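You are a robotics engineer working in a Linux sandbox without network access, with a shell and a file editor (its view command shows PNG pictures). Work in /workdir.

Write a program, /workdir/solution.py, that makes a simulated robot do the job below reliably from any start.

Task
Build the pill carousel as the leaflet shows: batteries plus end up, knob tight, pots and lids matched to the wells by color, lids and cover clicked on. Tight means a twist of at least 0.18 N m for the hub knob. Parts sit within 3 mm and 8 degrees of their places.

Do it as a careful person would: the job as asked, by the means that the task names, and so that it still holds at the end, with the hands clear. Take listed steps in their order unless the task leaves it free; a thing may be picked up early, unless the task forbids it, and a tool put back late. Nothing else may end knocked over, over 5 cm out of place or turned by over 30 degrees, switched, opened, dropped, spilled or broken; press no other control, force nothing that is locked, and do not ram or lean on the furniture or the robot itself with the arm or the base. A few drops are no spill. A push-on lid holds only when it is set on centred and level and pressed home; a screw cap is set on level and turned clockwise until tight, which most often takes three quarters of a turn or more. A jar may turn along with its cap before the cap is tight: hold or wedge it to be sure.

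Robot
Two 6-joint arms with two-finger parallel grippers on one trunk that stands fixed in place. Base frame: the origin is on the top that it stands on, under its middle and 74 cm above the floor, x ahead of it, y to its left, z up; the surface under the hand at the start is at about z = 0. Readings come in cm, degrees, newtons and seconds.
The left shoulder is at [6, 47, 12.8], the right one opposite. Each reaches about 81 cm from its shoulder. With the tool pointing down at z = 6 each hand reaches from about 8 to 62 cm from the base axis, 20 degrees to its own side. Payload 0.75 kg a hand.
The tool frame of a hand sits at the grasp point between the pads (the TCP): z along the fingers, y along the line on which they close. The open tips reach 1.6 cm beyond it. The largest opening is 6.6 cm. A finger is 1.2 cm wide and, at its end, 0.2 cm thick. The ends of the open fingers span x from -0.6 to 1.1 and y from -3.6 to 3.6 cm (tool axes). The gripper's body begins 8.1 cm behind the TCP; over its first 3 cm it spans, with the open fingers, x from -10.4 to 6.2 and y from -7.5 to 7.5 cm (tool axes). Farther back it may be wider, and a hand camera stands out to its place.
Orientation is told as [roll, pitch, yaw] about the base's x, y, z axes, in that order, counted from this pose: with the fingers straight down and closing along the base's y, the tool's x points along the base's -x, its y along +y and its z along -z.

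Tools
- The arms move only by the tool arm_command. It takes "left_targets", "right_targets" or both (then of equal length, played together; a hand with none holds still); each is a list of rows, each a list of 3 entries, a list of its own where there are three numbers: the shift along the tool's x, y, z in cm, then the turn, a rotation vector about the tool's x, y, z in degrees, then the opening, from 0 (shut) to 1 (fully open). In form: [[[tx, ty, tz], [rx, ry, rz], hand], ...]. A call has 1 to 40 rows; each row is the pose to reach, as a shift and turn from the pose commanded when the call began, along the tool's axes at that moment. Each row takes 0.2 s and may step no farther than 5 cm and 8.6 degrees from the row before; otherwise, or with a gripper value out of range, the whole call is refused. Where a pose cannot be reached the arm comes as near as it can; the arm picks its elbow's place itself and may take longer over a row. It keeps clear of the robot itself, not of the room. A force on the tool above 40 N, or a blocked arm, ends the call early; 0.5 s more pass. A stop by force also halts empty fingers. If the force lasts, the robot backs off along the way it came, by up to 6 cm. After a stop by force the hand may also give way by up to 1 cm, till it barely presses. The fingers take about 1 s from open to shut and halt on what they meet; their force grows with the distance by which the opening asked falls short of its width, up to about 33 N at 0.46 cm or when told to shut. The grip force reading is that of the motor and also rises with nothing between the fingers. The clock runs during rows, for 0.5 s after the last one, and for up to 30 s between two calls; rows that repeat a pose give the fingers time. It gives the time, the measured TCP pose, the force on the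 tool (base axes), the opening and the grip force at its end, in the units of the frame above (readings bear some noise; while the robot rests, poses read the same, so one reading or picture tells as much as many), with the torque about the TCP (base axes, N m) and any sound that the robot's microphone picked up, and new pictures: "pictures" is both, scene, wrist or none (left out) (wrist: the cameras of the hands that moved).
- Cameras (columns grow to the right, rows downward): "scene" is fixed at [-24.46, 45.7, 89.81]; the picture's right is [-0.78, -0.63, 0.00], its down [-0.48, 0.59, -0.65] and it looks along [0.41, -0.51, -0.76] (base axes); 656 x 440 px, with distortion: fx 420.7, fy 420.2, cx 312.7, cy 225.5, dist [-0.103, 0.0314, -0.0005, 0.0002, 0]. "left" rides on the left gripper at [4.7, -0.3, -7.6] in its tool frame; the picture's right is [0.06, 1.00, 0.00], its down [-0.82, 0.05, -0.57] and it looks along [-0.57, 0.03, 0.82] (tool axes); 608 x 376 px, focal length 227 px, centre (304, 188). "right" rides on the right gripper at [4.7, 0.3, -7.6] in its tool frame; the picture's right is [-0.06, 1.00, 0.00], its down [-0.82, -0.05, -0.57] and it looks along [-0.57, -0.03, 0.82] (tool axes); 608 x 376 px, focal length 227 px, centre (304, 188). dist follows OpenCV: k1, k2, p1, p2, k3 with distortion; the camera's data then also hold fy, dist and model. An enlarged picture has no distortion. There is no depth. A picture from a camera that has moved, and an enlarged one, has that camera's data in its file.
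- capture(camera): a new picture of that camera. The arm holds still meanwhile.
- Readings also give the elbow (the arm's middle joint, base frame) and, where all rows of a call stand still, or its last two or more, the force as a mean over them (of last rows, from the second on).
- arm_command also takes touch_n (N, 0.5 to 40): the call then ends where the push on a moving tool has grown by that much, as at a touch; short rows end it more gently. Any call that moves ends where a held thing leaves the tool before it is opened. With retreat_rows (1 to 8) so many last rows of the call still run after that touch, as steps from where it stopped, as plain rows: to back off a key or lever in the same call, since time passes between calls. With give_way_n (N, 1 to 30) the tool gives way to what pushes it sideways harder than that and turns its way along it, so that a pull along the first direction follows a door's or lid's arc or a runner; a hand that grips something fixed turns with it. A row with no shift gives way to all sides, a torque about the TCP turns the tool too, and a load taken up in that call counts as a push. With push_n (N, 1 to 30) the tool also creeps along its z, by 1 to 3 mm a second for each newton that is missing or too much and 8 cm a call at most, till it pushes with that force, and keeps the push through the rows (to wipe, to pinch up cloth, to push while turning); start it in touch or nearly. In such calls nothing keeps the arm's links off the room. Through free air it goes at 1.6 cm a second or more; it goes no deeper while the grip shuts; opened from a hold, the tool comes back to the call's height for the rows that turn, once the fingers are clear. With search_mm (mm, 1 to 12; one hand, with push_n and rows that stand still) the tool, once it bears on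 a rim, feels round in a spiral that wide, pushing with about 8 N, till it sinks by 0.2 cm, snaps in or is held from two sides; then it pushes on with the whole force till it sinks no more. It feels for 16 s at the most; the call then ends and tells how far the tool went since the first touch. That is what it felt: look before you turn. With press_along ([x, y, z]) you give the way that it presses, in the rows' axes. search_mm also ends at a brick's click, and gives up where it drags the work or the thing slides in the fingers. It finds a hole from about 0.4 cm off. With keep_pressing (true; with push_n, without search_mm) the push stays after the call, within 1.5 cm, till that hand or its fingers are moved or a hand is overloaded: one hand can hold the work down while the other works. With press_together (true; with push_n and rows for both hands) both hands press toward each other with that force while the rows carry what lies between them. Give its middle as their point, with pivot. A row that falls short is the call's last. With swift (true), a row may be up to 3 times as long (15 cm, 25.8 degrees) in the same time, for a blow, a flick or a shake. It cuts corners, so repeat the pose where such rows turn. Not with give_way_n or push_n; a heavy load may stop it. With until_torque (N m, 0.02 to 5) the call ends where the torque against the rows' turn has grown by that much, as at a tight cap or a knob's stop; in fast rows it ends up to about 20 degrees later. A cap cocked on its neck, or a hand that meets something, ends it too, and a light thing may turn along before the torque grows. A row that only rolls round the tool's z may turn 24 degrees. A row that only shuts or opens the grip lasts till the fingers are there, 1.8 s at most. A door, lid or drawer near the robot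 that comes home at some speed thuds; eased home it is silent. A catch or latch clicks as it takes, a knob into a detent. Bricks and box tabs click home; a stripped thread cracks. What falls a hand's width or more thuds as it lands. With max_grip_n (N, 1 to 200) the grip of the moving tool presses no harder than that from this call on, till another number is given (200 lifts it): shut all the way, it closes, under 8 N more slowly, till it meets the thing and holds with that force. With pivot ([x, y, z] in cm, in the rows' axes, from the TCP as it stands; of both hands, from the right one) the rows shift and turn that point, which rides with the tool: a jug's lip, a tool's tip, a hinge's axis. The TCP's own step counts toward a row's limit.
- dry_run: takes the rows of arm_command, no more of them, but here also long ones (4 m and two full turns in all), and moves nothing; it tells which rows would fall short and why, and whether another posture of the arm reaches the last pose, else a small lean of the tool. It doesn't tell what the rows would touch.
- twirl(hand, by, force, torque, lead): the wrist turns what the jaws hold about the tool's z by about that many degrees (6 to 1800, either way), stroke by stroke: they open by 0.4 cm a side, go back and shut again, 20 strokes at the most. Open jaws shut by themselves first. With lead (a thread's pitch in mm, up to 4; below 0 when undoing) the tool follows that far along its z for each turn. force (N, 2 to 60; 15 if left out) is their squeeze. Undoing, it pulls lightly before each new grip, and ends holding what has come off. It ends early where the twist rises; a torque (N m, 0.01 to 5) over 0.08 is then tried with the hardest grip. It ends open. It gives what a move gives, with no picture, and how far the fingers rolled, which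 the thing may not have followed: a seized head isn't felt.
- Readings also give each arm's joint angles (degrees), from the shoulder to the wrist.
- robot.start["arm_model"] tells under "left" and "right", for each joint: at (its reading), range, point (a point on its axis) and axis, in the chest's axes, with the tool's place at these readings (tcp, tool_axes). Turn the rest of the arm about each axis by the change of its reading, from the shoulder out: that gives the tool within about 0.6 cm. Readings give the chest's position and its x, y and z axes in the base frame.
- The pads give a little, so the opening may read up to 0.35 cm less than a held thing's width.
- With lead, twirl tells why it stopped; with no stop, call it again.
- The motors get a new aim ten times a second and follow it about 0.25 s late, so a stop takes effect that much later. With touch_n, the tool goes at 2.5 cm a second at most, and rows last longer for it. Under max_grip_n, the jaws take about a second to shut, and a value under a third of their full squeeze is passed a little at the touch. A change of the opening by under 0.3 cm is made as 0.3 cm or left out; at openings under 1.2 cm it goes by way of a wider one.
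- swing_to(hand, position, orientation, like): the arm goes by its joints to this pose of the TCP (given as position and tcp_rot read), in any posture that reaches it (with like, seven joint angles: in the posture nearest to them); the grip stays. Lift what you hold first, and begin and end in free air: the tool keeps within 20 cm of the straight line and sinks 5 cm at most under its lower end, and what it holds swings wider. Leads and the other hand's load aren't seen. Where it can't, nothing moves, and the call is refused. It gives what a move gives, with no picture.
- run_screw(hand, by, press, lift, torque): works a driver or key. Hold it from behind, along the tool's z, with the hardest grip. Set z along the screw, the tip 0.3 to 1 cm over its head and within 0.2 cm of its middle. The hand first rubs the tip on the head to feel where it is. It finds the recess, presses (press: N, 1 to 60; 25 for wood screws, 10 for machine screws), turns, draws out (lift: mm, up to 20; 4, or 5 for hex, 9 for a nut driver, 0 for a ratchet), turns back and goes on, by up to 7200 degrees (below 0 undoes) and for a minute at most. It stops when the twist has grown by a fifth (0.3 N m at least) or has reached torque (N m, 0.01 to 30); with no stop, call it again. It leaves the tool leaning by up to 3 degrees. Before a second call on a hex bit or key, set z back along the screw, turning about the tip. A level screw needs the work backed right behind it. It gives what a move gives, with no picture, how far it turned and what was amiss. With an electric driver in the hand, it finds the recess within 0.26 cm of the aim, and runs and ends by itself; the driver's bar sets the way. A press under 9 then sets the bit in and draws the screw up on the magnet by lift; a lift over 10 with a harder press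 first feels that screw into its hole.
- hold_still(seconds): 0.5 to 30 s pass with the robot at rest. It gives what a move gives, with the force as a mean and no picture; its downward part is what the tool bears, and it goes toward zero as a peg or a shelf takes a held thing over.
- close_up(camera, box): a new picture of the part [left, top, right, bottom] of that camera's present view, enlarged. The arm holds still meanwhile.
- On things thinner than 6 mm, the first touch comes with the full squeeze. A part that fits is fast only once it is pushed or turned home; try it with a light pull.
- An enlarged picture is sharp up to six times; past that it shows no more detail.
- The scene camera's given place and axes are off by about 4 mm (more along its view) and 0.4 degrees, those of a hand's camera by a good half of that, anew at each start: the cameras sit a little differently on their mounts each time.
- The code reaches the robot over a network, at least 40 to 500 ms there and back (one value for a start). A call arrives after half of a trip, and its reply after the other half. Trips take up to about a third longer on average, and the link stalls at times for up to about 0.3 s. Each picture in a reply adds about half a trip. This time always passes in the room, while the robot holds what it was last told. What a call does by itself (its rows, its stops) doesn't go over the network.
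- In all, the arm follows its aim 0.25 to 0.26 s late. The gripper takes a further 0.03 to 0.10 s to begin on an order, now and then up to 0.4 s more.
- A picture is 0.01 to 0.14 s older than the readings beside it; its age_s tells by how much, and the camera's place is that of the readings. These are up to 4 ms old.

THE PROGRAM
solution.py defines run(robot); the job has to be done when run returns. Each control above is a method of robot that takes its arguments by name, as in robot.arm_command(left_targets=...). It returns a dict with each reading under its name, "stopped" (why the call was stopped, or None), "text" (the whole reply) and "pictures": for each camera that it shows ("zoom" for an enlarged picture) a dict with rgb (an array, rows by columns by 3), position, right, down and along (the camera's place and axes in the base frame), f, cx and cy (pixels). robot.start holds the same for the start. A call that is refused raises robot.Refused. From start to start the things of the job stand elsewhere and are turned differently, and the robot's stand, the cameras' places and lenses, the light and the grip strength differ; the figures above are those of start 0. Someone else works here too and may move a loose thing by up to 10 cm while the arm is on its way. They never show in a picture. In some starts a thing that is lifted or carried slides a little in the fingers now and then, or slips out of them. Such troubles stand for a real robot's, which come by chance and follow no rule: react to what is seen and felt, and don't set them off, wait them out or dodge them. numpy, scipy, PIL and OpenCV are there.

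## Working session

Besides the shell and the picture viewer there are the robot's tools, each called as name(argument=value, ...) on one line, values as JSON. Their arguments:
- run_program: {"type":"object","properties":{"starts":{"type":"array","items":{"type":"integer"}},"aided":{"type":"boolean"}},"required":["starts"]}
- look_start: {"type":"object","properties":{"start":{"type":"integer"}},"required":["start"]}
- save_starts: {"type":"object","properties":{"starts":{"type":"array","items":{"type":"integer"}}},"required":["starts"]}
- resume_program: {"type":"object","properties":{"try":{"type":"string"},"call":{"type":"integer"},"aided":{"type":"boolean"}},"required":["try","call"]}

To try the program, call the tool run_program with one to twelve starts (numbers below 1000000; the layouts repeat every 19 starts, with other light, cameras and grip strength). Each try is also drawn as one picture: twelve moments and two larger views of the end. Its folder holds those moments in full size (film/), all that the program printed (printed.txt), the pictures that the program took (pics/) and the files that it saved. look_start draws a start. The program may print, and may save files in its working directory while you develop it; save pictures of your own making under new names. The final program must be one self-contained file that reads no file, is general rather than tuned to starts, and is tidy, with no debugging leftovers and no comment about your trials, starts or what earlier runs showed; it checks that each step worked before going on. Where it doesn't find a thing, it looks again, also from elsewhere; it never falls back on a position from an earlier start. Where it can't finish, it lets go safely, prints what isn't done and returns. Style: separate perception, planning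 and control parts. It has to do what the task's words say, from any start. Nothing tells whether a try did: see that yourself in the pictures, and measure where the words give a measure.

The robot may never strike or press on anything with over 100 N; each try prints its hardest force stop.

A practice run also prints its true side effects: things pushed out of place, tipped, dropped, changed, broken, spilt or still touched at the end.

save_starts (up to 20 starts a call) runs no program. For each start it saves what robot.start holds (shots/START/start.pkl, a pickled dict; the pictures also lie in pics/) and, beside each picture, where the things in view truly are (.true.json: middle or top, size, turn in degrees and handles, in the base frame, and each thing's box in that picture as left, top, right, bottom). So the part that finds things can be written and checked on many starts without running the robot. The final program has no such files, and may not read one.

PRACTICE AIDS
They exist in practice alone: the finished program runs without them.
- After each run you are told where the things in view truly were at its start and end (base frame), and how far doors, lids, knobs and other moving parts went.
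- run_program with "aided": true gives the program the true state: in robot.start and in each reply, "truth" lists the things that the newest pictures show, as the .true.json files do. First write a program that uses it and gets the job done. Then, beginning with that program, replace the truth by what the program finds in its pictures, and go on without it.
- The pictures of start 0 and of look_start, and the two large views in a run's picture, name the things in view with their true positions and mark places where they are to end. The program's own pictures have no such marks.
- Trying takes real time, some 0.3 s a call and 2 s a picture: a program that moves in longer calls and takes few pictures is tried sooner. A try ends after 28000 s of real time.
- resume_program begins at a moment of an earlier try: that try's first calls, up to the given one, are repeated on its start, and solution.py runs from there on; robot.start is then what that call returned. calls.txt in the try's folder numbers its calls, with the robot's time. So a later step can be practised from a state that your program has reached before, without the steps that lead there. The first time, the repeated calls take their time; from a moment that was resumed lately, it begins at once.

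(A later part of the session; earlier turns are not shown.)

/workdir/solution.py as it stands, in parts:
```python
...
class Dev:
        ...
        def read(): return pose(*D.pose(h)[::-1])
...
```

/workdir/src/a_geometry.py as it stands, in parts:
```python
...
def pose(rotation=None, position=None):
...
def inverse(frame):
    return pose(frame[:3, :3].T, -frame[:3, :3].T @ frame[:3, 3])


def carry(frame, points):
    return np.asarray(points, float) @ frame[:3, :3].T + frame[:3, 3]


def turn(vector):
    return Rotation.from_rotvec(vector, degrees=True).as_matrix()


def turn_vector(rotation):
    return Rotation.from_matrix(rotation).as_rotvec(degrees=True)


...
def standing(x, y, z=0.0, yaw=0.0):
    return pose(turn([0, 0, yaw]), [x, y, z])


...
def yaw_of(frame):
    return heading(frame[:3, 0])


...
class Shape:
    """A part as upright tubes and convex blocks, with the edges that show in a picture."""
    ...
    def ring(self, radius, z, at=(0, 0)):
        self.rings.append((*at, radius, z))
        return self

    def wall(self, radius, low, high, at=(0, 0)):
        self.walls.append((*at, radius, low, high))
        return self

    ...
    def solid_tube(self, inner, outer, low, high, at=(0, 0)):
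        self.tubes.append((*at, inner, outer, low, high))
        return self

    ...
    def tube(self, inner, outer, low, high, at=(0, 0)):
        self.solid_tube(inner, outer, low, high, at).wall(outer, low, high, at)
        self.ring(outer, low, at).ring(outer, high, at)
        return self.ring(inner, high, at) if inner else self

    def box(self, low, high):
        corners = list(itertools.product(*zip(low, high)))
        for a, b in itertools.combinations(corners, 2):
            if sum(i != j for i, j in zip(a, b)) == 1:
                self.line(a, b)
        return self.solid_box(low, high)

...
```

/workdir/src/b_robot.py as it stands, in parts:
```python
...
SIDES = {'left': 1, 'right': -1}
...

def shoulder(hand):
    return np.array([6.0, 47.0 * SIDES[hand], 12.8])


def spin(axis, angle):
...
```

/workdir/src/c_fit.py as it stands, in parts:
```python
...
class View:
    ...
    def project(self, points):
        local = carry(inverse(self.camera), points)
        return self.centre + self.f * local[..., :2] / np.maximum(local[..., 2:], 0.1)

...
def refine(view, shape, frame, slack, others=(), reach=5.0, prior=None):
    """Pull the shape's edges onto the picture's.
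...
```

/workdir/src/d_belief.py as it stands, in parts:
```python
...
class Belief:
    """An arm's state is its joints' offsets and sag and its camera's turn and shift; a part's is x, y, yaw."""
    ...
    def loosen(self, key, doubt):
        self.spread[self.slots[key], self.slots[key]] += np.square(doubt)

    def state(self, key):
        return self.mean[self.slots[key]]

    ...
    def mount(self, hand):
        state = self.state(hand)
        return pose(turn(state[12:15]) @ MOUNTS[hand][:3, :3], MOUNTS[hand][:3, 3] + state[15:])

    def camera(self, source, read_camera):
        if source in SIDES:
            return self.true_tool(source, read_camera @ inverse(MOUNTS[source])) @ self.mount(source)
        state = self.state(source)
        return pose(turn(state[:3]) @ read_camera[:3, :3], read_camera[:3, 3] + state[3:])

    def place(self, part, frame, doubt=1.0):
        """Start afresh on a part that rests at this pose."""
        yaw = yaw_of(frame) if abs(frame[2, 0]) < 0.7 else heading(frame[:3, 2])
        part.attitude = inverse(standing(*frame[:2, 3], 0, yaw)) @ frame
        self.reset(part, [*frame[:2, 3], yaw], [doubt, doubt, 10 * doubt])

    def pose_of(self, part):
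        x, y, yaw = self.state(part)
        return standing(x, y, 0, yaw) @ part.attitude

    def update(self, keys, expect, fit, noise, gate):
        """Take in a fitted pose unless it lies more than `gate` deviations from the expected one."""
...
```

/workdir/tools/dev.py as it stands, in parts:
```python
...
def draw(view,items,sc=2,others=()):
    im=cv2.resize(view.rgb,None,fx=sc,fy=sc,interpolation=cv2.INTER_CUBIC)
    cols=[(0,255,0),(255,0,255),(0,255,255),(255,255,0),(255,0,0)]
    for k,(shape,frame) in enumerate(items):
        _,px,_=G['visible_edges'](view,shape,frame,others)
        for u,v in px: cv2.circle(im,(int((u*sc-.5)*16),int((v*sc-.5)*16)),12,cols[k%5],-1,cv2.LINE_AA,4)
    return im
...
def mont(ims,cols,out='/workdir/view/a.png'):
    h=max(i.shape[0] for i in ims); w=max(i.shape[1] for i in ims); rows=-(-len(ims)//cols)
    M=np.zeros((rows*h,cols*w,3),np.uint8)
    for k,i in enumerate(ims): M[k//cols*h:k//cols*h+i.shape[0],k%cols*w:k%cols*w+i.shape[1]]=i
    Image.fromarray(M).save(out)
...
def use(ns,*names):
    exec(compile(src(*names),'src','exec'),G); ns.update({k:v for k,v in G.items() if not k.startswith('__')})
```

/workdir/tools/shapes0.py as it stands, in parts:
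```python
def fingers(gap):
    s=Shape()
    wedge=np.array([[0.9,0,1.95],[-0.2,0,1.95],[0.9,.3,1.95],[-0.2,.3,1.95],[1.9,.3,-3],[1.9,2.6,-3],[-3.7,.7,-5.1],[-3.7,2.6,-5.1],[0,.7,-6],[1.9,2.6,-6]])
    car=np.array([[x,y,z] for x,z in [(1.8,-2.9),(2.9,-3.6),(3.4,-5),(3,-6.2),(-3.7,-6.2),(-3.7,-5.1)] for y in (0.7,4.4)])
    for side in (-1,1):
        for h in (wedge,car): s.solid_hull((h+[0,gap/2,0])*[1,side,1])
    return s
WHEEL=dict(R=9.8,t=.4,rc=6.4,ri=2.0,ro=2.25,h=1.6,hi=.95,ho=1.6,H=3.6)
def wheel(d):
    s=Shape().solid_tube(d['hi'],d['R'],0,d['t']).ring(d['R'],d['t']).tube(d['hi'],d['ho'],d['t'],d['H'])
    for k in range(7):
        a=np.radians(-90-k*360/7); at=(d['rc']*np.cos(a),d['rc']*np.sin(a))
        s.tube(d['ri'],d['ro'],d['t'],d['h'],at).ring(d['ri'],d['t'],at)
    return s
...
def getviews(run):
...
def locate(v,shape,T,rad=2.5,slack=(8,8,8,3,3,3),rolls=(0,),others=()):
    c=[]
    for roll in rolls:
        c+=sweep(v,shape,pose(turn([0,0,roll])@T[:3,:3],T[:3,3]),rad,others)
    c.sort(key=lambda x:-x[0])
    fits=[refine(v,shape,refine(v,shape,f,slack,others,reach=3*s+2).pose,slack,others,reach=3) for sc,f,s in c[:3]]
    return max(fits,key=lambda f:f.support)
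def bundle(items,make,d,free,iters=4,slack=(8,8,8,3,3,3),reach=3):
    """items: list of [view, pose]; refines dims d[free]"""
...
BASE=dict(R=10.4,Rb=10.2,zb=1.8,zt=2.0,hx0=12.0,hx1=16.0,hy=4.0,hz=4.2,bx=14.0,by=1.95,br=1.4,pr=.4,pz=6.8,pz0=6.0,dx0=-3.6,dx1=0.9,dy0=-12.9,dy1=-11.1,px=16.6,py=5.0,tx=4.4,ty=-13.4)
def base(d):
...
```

```bash
cd /workdir; python3 - <<'EOF'
s=open('src/b_robot.py').read()
s=s.replace("float)\n\n\ndef shoulder","float)\nMOUNTS = {'left': pose(turn([-28.07, -26.45, 83.65]), [4.70, -0.28, -7.555]),\n          'right': pose(turn([-26.88, -28.53, 90.22]), [4.70, 0.28, -7.555])}\n\n\ndef shoulder")
open('src/b_robot.py','w').write(s)
EOF
cat > tools/t8.py <<'EOF'
from dev import *
use(globals(),'a','b','c','d'); exec(open('shapes0.py').read())
from types import SimpleNamespace as NS
class P:
    def __init__(s,t,z): s.kind=NS(tilt_doubt=t,size_doubt=z)
V=getviews('/workdir/runs/004_start14'); V2=getviews('/workdir/runs/005_start14'); N={v.name[:3]:v for v in V}; N.update({'b'+v.name[:3]:v for v in V2})
for v in N.values(): v.source=v.hand
WHEEL.update(t=.35,ri=2.03,ho=1.58)
BASE.update(R=10.36,Rb=10.28,zb=1.82,zt=2.2,hx0=11.7,hx1=15.7,hz=4.4,bx=13.7,by=1.9,br=1.37,dx0=-3.92,dx1=.5,dy0=-12.9,dy1=-10.92)
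W=standing(40.8,33.4,0,-78); B=standing(29.9,5.8,0,-90)@standing(-3.15,1.55)
b=Belief(); w=P(.1,.001); ba=P(.3,.003); b.place(w,W,.03); b.loosen(w,[0,0,.3]); b.place(ba,B,.1)
def cal(v):
    v.camera=b.camera(v.source,v.read_camera); v.tool=v.camera@inverse(b.mount(v.source)); v.blockers=[(fingers(v.gap),v.tool)]
bk=['060','061','063','064','068','071','072','073','075','076','080','084','b104','b107','b143']
sur=[]
for v,p,S in [(v,w,wheel(WHEEL)) for v in V[:21]+[N['b112']]]+[(N[k],ba,base(BASE)) for k in bk]:
    cal(v); f=locate(v,S,b.pose_of(p),rolls=(-3,0,3) if len(sur)in(0,27) else (0,)); sur.append(b.see(v,p,f))
print(np.array(sur))
for h in SIDES: print(h,b.state(h),'\n   +-',np.sqrt(np.diag(b.spread))[b.slots[h]])
print(b.state(w),b.state(ba))
for v in N.values(): cal(v)
pickle.dump({k:v.camera for k,v in N.items()},open('cams14.pkl','wb'))
ims=[]
def crop(v,S,T,w=100,sc=3,z=1.5):
    im=draw(v,[(S,T)],sc); c=(v.project(carry(T,[0,0,z]))*sc).astype(int); w*=sc
    im=np.pad(im,((w,w),(w,w),(0,0))); return im[c[1]:c[1]+2*w,c[0]:c[0]+2*w]
def go(make,d,free,its,rolls=(0,),w=130,show=1,z=1.5):
    sl=(.1,.1,8,2,2,.02)
    items=[]
    for k,T in its:
        f=locate(N[k],make(d),T,rad=1,rolls=rolls).pose; items.append([N[k],standing(*f[:2,3],0,yaw_of(f))])
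    for i in range(2):
        d=bundle(items,make,d,free,6,reach=5,slack=sl) if i else d
        for it in items: it[1]=standing(*it[1][:2,3],0,yaw_of(it[1]))
    for v,T in items:
        F=refine(v,make(d),T,(8,8,8,3,3,3)).pose; print('  ',v.name,T[:3,3],'free',F[:3,3],turn_vector(F[:3,:3]@T[:3,:3].T))
    for v,T in items[len(items)-show:]: ims.append(crop(v,make(d),T,w,2,z))
    return d
go(lambda d:Shape().solid_tube(0,d['r'],0,d['h']).wall(d['r'],0,d['h']).ring(d['r'],d['z0']).ring(d['r'],d['band']).ring(d['r'],d['h']).ring(d['rt'],d['ht']),dict(r=1.3,z0=.05,h=4.72,band=3.25,rt=1.22,ht=4.85),['r','z0','h','band','rt','ht'],[('037',standing(45,58.6)),('040',standing(45,58.6)),('b115',standing(45,58.6))],w=150,z=2.5)
go(lambda d:Shape().tube(d['ri'],d['r'],0,d['h']),dict(r=.9,ri=.54,h=3.8),['r','ri','h'],[('052',standing(17.1,26.7)),('055',standing(17.1,26.7))])
go(lambda d:Shape().solid_tube(d['ri'],d['r'],.3,d['h']).wall(d['r'],.3,d['h']).ring(d['r'],d['h']).ring(d['ri'],d['h']).ring(d['r0'],0),dict(r=1.9,ri=1.6,h=3.35,r0=1.8),['r','ri','h','r0'],[('087',standing(26.2,-31.2)),('091',standing(26.2,-31.2)),('b137',standing(26.2,-31.2)),('b140',standing(28.3,-20.4))])
go(lambda d:Shape().solid_tube(0,d['r'],0,d['h']).wall(d['r'],0,d['h']).ring(d['r'],0).ring(d['rt'],d['ht']).solid_tube(0,d['rt'],0,d['ht']),dict(r=2.2,h=.95,rt=2.1,ht=1.25),['r','rt','ht'],[('094',standing(42.1,-37.2)),('098',standing(42.1,-37.2)),('b132',standing(42.1,-37.2))],show=2,z=.6)
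go(lambda d:Shape().box([-d['a'],-d['b'],0],[d['a'],d['b'],d['h']]),dict(a=2.35,b=4.35,h=4.5),['a','b','h'],[('044',standing(27,59.1,0,-29)),('048',standing(27,59.1,0,-29)),('b120',standing(27,59.1,0,-29))],w=150,z=2.5)
go(lambda d:Shape().solid_tube(0,d['r'],0,d['h']).wall(d['r'],0,d['h']).ring(d['r'],0).ring(d['rt'],d['ht']).solid_tube(0,d['rt'],0,d['ht']),dict(r=1.7,h=1.5,rt=1.6,ht=1.85),['r','rt','ht'],[('b128',standing(23.7,35.3)),('059',standing(23.7,35.3)),('b124',standing(23.7,35.3))],show=2,z=1)
go(base,BASE,['R','Rb','zb','zt','hx0','hx1','hy','hz','bx','by','br','pr'],[(k,b.pose_of(ba)) for k in bk],show=0)
mont(ims,4)
EOF
cd tools; python3 t8.py
```

```text
[1.3  1.17 1.61 0.65 0.72 0.85 0.87 0.67 0.94 1.03 0.88 0.68 0.91 1.21 0.82 0.66 0.83 0.74 0.77 1.02 1.41 1.11 1.91 1.62 1.84 1.42 2.81 0.97 0.94 0.75 0.68 0.59 2.24
 1.26 2.19 1.5  1.41]
left [ 0.3   0.37 -0.64 -1.09  0.83  3.23  0.   -0.03  0.13  0.    0.72  0.   -0.04 -0.03 -0.01 -0.05 -0.01  0.01] 
   +- [0.05 0.15 0.23 0.04 0.09 0.23 0.   0.04 0.18 0.   0.45 0.   0.06 0.08 0.2  0.03 0.03 0.05]
right [-0.01 -0.47  0.65  0.24 -0.61 -1.57  0.    0.06  0.05  0.    0.08  0.   -0.08 -0.12  0.01  0.03 -0.1  -0.1 ] 
   +- [0.1  0.29 0.36 0.08 0.14 0.3  0.   0.07 0.25 0.   0.56 0.   0.12 0.13 0.2  0.06 0.07 0.1 ]
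[ 40.77  33.44 -78.28] [ 31.36   8.88 -89.67]
support [0.66 0.77 0.73]
r=1.270(0.003) z0=0.545(0.038) h=5.101(0.028) band=3.676(0.031) rt=1.197(0.003) ht=5.166(0.028)
   037_zoom [44.8  58.66  0.  ] free [44.8  58.65  0.06] [-0.13 -0.11  0.01]
   040_zoom [44.58 58.59  0.  ] free [44.57 58.59  0.06] [-0.2  -0.23  0.24]
   115_zoom [44.52 58.43  0.  ] free [44.53 58.44 -0.12] [-0.31 -0.14 -0.04]
support [0.73 0.73]
r=0.899(0.001) ri=0.541(0.001) h=3.787(0.006)
   052_zoom [17.05 26.65  0.  ] free [17.05 26.65  0.02] [-0.09 -0.21 -0.  ]
   055_zoom [17.04 26.68  0.  ] free [17.04 26.68  0.  ] [-0.24 -0.29 -0.01]
support [0.78 0.28 0.72 0.76]
r=1.857(0.001) ri=1.569(0.001) h=3.360(0.002) r0=1.812(0.002)
   087_zoom [ 25.95 -31.34   0.  ] free [ 25.92 -31.35   0.08] [-0.18  0.78 -0.01]
   091_zoom [ 26.15 -31.26   0.  ] free [ 26.18 -31.24  -0.05] [ 0.21  0.71 -2.69]
   137_zoom [ 26.14 -31.46   0.  ] free [ 26.14 -31.02  -0.22] [ 0.2  -0.08  0.24]
   140_zoom [ 28.05 -20.82   0.  ] free [ 28.25 -20.29  -0.3 ] [ 0.27 -0.35 -6.58]
support [0.84 0.87 0.09]
r=2.211(0.002) rt=2.077(0.001) ht=1.201(0.003)
   094_zoom [ 41.91 -37.27   0.  ] free [ 41.9  -37.27   0.02] [-0.08  0.25 -0.  ]
   098_zoom [ 41.81 -37.29   0.  ] free [ 41.86 -37.27  -0.07] [-0.07 -0.05 -0.  ]
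   132_zoom [ 42.34 -37.36   0.  ] free [ 41.88 -37.24   0.01] [1.06 5.38 0.01]
support [0.91 0.48 0.81]
a=2.355(0.002) b=4.361(0.004) h=4.474(0.004)
   044_zoom [27.15 60.33  0.  ] free [27.12 60.33  0.01] [-0.23  0.53  0.04]
   048_zoom [26.69 59.38  0.  ] free [26.67 59.38 -0.  ] [ 0.05  0.63 -0.13]
   120_zoom [27.1  60.37  0.  ] free [27.1  60.37 -0.08] [-0.06  0.46 -0.01]
support [0.52 0.69 0.66]
r=1.707(0.001) rt=1.614(0.001) ht=1.695(0.002)
   128_zoom [23.99 36.    0.  ] free [23.96 35.95  0.28] [-4.63 -1.38  0.15]
   059_zoom [23.98 36.03  0.  ] free [23.98 36.02 -0.02] [ 0.23  0.2  -0.01]
   124_zoom [24.02 36.02  0.  ] free [24.02 36.05  0.02] [ 0.    0.03 -0.39]
support [0.69 0.71 0.7  0.69 0.6  0.76 0.82 0.75 0.72 0.72 0.74 0.81 0.72 0.75 0.74]
R=10.289(0.005) Rb=10.309(0.003) zb=1.787(0.006) zt=2.201(0.005) hx0=11.736(0.004) hx1=15.724(0.005) hy=4.004(0.002) hz=4.376(0.005) bx=13.729(0.005) by=1.905(0.001) br=1.367(0.001) pr=0.387(0.001)
   060_left [31.35  8.89  0.  ] free [31.35  8.88  0.08] [0.51 0.09 0.  ]
   061_left [31.36  8.89  0.  ] free [31.36  8.9   0.09] [ 0.2   0.43 -0.14]
   063_left [31.4   8.92  0.  ] free [31.4   8.92  0.01] [ 0.18  0.27 -0.1 ]
   064_left [31.35  8.89  0.  ] free [31.34  8.89  0.07] [ 0.35 -0.47  0.1 ]
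   068_zoom [31.38  8.81  0.  ] free [31.35  8.84  0.09] [ 0.33  0.33 -0.76]
   071_right [31.37  8.9   0.  ] free [31.36  8.88 -0.05] [-0.28  0.13 -0.04]
   072_right [31.38  8.93  0.  ] free [31.38  8.92 -0.05] [-0.19  0.14 -0.01]
   073_right [31.41  8.92  0.  ] free [31.4   8.88 -0.02] [-0.53  0.26 -0.09]
   075_right [31.36  8.91  0.  ] free [31.35  8.89 -0.04] [-0.33  0.16 -0.03]
   076_right [31.4  8.9  0. ] free [31.39  8.89 -0.04] [-0.37  0.32 -0.14]
   080_zoom [31.33  8.91  0.  ] free [31.3   8.91  0.11] [0.17 0.28 0.06]
   084_zoom [31.31  8.9   0.  ] free [31.3   8.89  0.03] [-0.07  0.41  0.  ]
   104_zoom [31.3   8.96  0.  ] free [31.29  8.97  0.04] [-0.23 -0.17  0.02]
   107_zoom [31.39  8.88  0.  ] free [31.38  8.9   0.  ] [-0.15  0.14 -0.02]
   143_zoom [31.37  9.01  0.  ] free [31.37  8.98 -0.04] [-0.1   0.15 -0.01]
```

View /workdir/view/a.png

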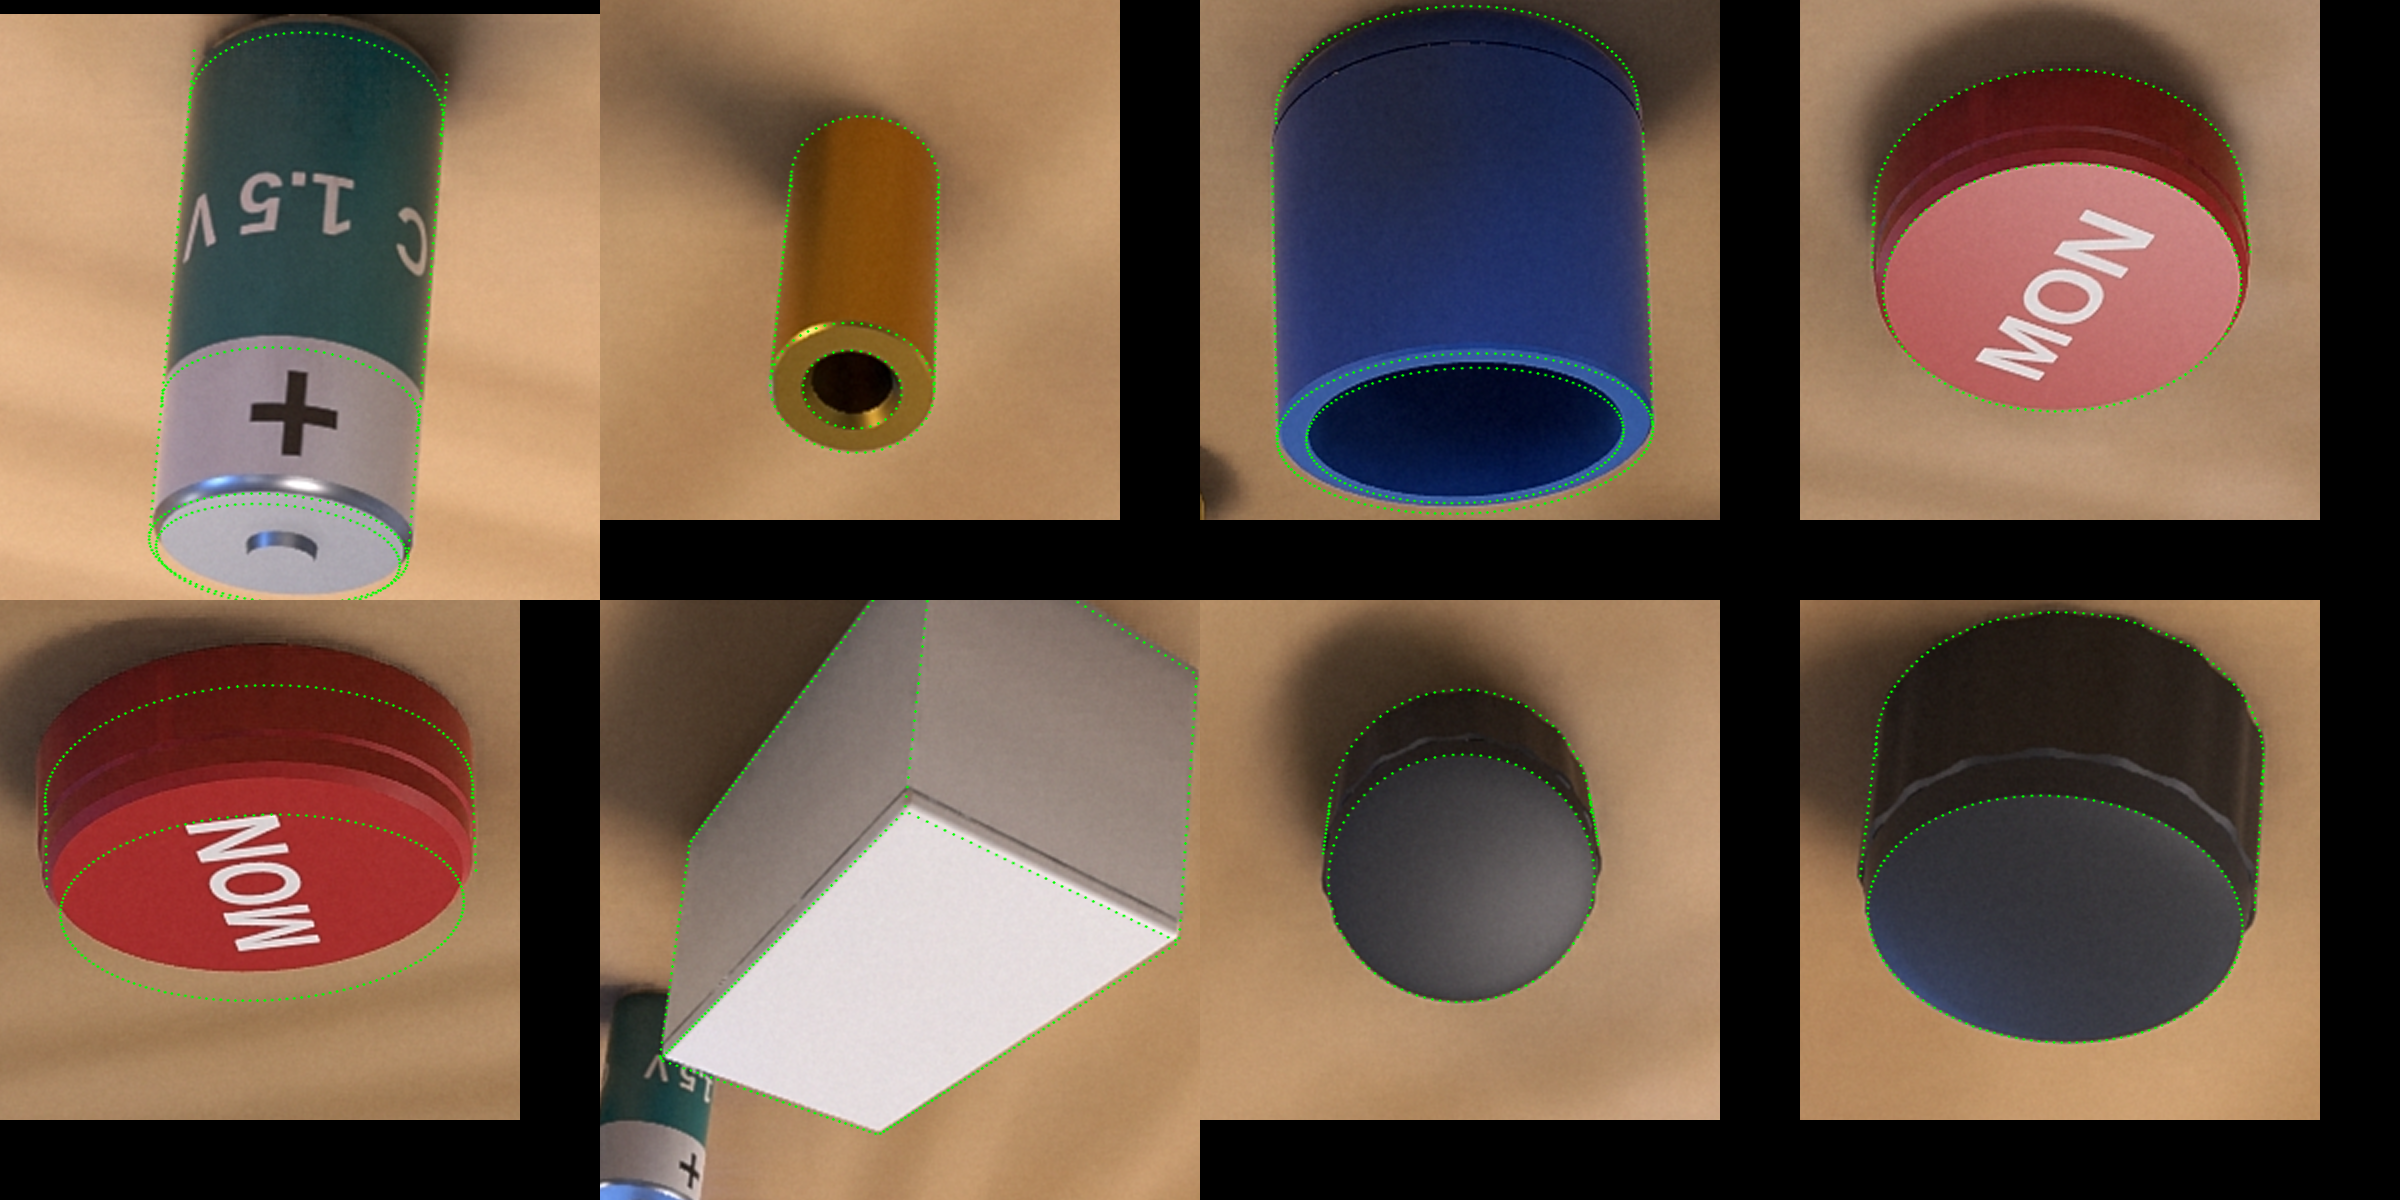

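```bash
cd /workdir && ls -la . src tools runs
```

```text
.:
total 60
drwxr-xr-x  9 agent agent  4096 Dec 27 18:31 .
drwxr-xr-x 22 root  root   4096 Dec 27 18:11 ..
-rw-r--r--  1 agent agent  1514 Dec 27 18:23 dev0.py
drwxr-xr-x  2 agent agent  4096 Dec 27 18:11 pics
drwxr-xr-x  6 agent agent  4096 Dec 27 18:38 runs
drwxr-xr-x 21 agent agent  4096 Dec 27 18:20 shots
-rw-r--r--  1 agent agent 12511 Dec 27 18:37 solution.py
drwxr-xr-x  2 agent agent  4096 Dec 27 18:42 src
drwxr-xr-x  3 agent agent  4096 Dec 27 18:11 start0
drwxr-xr-x  2 agent agent  4096 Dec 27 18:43 tools
drwxr-xr-x  2 agent agent  4096 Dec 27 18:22 view

runs:
total 24
drwxr-xr-x 6 agent agent 4096 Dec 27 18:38 .
drwxr-xr-x 9 agent agent 4096 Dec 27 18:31 ..
drwxr-xr-x 4 agent agent 4096 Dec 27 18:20 002_start0
drwxr-xr-x 4 agent agent 4096 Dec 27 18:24 003_start13
drwxr-xr-x 4 agent agent 4096 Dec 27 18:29 004_start14
drwxr-xr-x 4 agent agent 4096 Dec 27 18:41 005_start14

src:
total 40
drwxr-xr-x 2 agent agent 4096 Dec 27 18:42 .
drwxr-xr-x 9 agent agent 4096 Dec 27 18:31 ..
-rw-r--r-- 1 agent agent 5985 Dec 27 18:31 a_geometry.py
-rw-r--r-- 1 agent agent 3084 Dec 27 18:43 b_robot.py
-rw-r--r-- 1 agent agent 9023 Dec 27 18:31 c_fit.py
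-rw-r--r-- 1 agent agent 4424 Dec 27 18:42 d_belief.py

tools:
total 92
drwxr-xr-x 2 agent agent  4096 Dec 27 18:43 .
drwxr-xr-x 9 agent agent  4096 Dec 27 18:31 ..
-rw-r--r-- 1 agent agent  9927 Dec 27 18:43 cams14.pkl
-rw-r--r-- 1 agent agent  1469 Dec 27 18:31 dev.py
-rw-r--r-- 1 agent agent  1410 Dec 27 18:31 fingers.py
-rw-r--r-- 1 agent agent   634 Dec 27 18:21 mont.py
-rw-r--r-- 1 agent agent 15046 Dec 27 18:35 obs14.pkl
-rw-r--r-- 1 agent agent   426 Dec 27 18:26 px.py
-rw-r--r-- 1 agent agent  5235 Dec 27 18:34 shapes0.py
-rw-r--r-- 1 agent agent   909 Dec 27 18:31 t1.py
-rw-r--r-- 1 agent agent  1100 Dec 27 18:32 t2.py
-rw-r--r-- 1 agent agent  2414 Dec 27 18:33 t3.py
-rw-r--r-- 1 agent agent   873 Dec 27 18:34 t4.py
-rw-r--r-- 1 agent agent  1257 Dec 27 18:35 t5.py
-rw-r--r-- 1 agent agent   853 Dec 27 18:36 t6.py
-rw-r--r-- 1 agent agent   861 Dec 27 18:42 t7.py
-rw-r--r-- 1 agent agent  3957 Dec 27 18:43 t8.py
```

```bash
cd /workdir && cat src/a_geometry.py src/b_robot.py
```

```text
import itertools
import math

import cv2
import numpy as np
from scipy.spatial import ConvexHull
from scipy.spatial.transform import Rotation

# ======================================================================================
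# Geometry. Lengths are in cm, angles in degrees, poses are 4 x 4 matrices.
# ======================================================================================

UP = np.array([0.0, 0.0, 1.0])
TOOL_DOWN = np.diag([-1.0, 1.0, -1.0])


def pose(rotation=None, position=None):
    matrix = np.eye(4)
    if rotation is not None:
        matrix[:3, :3] = rotation
    if position is not None:
        matrix[:3, 3] = position
    return matrix


def inverse(frame):
    return pose(frame[:3, :3].T, -frame[:3, :3].T @ frame[:3, 3])


def carry(frame, points):
    return np.asarray(points, float) @ frame[:3, :3].T + frame[:3, 3]


def turn(vector):
    return Rotation.from_rotvec(vector, degrees=True).as_matrix()


def turn_vector(rotation):
    return Rotation.from_matrix(rotation).as_rotvec(degrees=True)


def turn_between(a, b):
    """The smallest rotation that takes direction a to direction b."""
    axis = np.cross(a, b)
    size = np.linalg.norm(axis)
    if size < 1e-9:
        return np.eye(3) if a @ b > 0 else turn([180, 0, 0])
    return turn(axis / size * math.degrees(math.atan2(size, a @ b)))


def standing(x, y, z=0.0, yaw=0.0):
    return pose(turn([0, 0, yaw]), [x, y, z])


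def shifted(frame, shift):
    return pose(frame[:3, :3], frame[:3, 3] + shift)


def heading(vector):
    return math.degrees(math.atan2(vector[1], vector[0]))


def yaw_of(frame):
    return heading(frame[:3, 0])


def tilt_of(frame):
    return angle_between(frame[:3, 2], UP)


def angle_between(a, b):
    return math.degrees(math.atan2(np.linalg.norm(np.cross(a, b)), np.dot(a, b)))


def wrap(angle, period=360.0):
    return (angle + period / 2) % period - period / 2


def unit(vector):
    return vector / np.linalg.norm(vector, axis=-1, keepdims=True)


def distance(a, b):
    """How far apart two poses are, seen from above."""
    return float(np.linalg.norm(a[:2, 3] - b[:2, 3]))


class Shape:
    """A part as upright tubes and convex blocks, with the edges that show in a picture."""

    def __init__(self):
        self.rings, self.walls, self.lines, self.tubes, self.hulls = [], [], [], [], []

    def ring(self, radius, z, at=(0, 0)):
        self.rings.append((*at, radius, z))
        return self

    def wall(self, radius, low, high, at=(0, 0)):
        self.walls.append((*at, radius, low, high))
        return self

    def line(self, a, b):
        self.lines.append((np.array(a, float), np.array(b, float)))
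        return self

    def solid_tube(self, inner, outer, low, high, at=(0, 0)):
        self.tubes.append((*at, inner, outer, low, high))
        return self

    def solid_hull(self, corners):
        self.hulls.append(np.unique(ConvexHull(corners).equations.round(6), axis=0))
        return self

    def solid_box(self, low, high):
        return self.solid_hull(list(itertools.product(*zip(low, high))))

    def tube(self, inner, outer, low, high, at=(0, 0)):
        self.solid_tube(inner, outer, low, high, at).wall(outer, low, high, at)
        self.ring(outer, low, at).ring(outer, high, at)
        return self.ring(inner, high, at) if inner else self

    def box(self, low, high):
        corners = list(itertools.product(*zip(low, high)))
        for a, b in itertools.combinations(corners, 2):
            if sum(i != j for i, j in zip(a, b)) == 1:
                self.line(a, b)
        return self.solid_box(low, high)

    def edges(self, eye, step):
        """Points along the edges, about a step apart, and the edges' directions there."""
        points, directions = [], []
        for x, y, radius, z in self.rings:
            a = np.linspace(0, 2 * np.pi, max(12, int(2 * np.pi * radius / step)), endpoint=False)
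            points.append(np.c_[x + radius * np.cos(a), y + radius * np.sin(a), np.full(len(a), z)])
            directions.append(np.c_[-np.sin(a), np.cos(a), np.zeros(len(a))])
        lines = list(self.lines)
        for x, y, radius, low, high in self.walls:
            away = math.hypot(eye[0] - x, eye[1] - y)
            for side in (-1, 1) if away > 1.3 * radius else ():
                a = math.atan2(eye[1] - y, eye[0] - x) + side * math.acos(radius / away)
                foot = np.array([x + radius * math.cos(a), y + radius * math.sin(a), 0])
                lines.append((foot + low * UP, foot + high * UP))
        for a, b in lines:
            count = max(1, int(np.linalg.norm(b - a) / step))
            points.append(a + np.outer((np.arange(count) + 0.5) / count, b - a))
            directions.append(np.tile(unit(b - a), (count, 1)))
        return np.vstack(points), np.vstack(directions)

    def hides(self, points, eye, margin=-0.02):
        """Which points the solids, grown by the margin, hide from the eye."""
        rays = eye - points
        rays[np.abs(rays) < 1e-9] = 1e-9
        hidden = np.zeros(len(points), bool)
        for x, y, inner, outer, low, high in self.tubes:
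            ends = (np.array([[low - margin], [high + margin]]) - points[:, 2]) / rays[:, 2]
            first, last = np.clip(ends.min(0), 0, 1), np.clip(ends.max(0), 0, 1)
            start, way = points[:, :2] - (x, y), rays[:, :2]
            nearest = np.clip(-(start * way).sum(1) / (way * way).sum(1), first, last)
            away = [np.linalg.norm(start + way * t[:, None], axis=1) for t in (nearest, first, last)]
            hidden |= (last > first) & (away[0] < outer + margin) & (np.maximum(away[1], away[2]) > inner - margin)
        for planes in self.hulls:
            slope = rays @ planes[:, :3].T + 1e-12
            crossing = (margin - points @ planes[:, :3].T - planes[:, 3]) / slope
            hidden |= np.where(slope > 0, crossing, 1).min(1, initial=1) > np.where(slope < 0, crossing, 0).max(1, initial=0)
        return hidden


# ======================================================================================
# The robot's build.
# ======================================================================================

SIDES = {'left': 1, 'right': -1}
UPPER_ARM, FOREARM, HAND = np.array([6.0, 0.0, 30.0]), 30.0, 19.97
JOINT_RANGE = np.array([[-175, 175], [-104, 70], [2, 178], [-175, 175], [-105, 126], [-175, 175]], float)
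MOUNTS = {'left': pose(turn([-28.07, -26.45, 83.65]), [4.70, -0.28, -7.555]),
          'right': pose(turn([-26.88, -28.53, 90.22]), [4.70, 0.28, -7.555])}


def shoulder(hand):
    return np.array([6.0, 47.0 * SIDES[hand], 12.8])


def spin(axis, angle):
    c, s = math.cos(math.radians(angle)), math.sin(math.radians(angle))
    i, j = (axis + 1) % 3, (axis + 2) % 3
    matrix = np.eye(3)
    matrix[i, i], matrix[i, j], matrix[j, i], matrix[j, j] = c, -s, s, c
    return matrix


def arm_links(hand, joints):
    """The elbow, the wrist and the tool's pose at these six joint angles."""
    side = SIDES[hand]
    axes = spin(2, -side * joints[0]) @ spin(1, joints[1])
    elbow = shoulder(hand) + axes @ UPPER_ARM
    axes = axes @ spin(1, joints[2] - 90)
    wrist = elbow + FOREARM * axes[:, 0]
    axes = axes @ spin(0, -side * joints[3]) @ spin(1, joints[4]) @ spin(0, -side * joints[5])
    return elbow, wrist, pose(axes @ spin(1, 90), wrist + HAND * axes[:, 0])


def tool_at(hand, joints):
    return arm_links(hand, joints)[2]


def stretch(hand, tool):
    """How far the wrist is from the shoulder."""
    return float(np.linalg.norm(tool[:3, 3] - HAND * tool[:3, 2] - shoulder(hand)))


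def joints_for(hand, tool):
    """The joint angles, elbow up, that bring the tool to this pose or as near as the arm's length allows."""
    side, upper = SIDES[hand], np.linalg.norm(UPPER_ARM)
    wrist = tool[:3, 3] - HAND * tool[:3, 2] - shoulder(hand)
    out, span = math.hypot(wrist[0], wrist[1]), np.linalg.norm(wrist)
    rise = math.atan2(out, wrist[2]) - math.acos(np.clip((upper ** 2 + span ** 2 - FOREARM ** 2) / (2 * upper * span), -1, 1))
    drop = math.degrees(math.atan2(upper * math.cos(rise) - wrist[2], out - upper * math.sin(rise)))
    lift = math.degrees(rise - math.atan2(UPPER_ARM[0], UPPER_ARM[2]))
    m = (spin(2, heading(wrist)) @ spin(1, drop)).T @ tool[:3, :3] @ spin(1, -90)
    roll, pitch, twist = np.degrees([math.atan2(m[1, 0], -m[2, 0]), math.acos(np.clip(m[0, 0], -1, 1)),
                                     math.atan2(m[0, 1], m[0, 2])])
    return np.array([-side * heading(wrist), lift, drop + 90 - lift, -side * roll, pitch, -side * twist])


def gravity_load(hand, joints):
    """Roughly, the share of the arm's weight that twists each joint."""
    elbow, wrist, tool = arm_links(hand, joints)
    out = np.array([math.cos(math.radians(joints[0])), -SIDES[hand] * math.sin(math.radians(joints[0])), 0])
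    upper, fore, grip = (elbow - shoulder(hand)) @ out, (wrist - elbow) @ out, (tool[:3, 3] - wrist) @ out
    return np.array([0, 2.1 * upper + 1.2 * fore + 0.4 * grip, 1.2 * fore + 0.4 * grip, 0, 0.4 * grip, 0]) / 30
```

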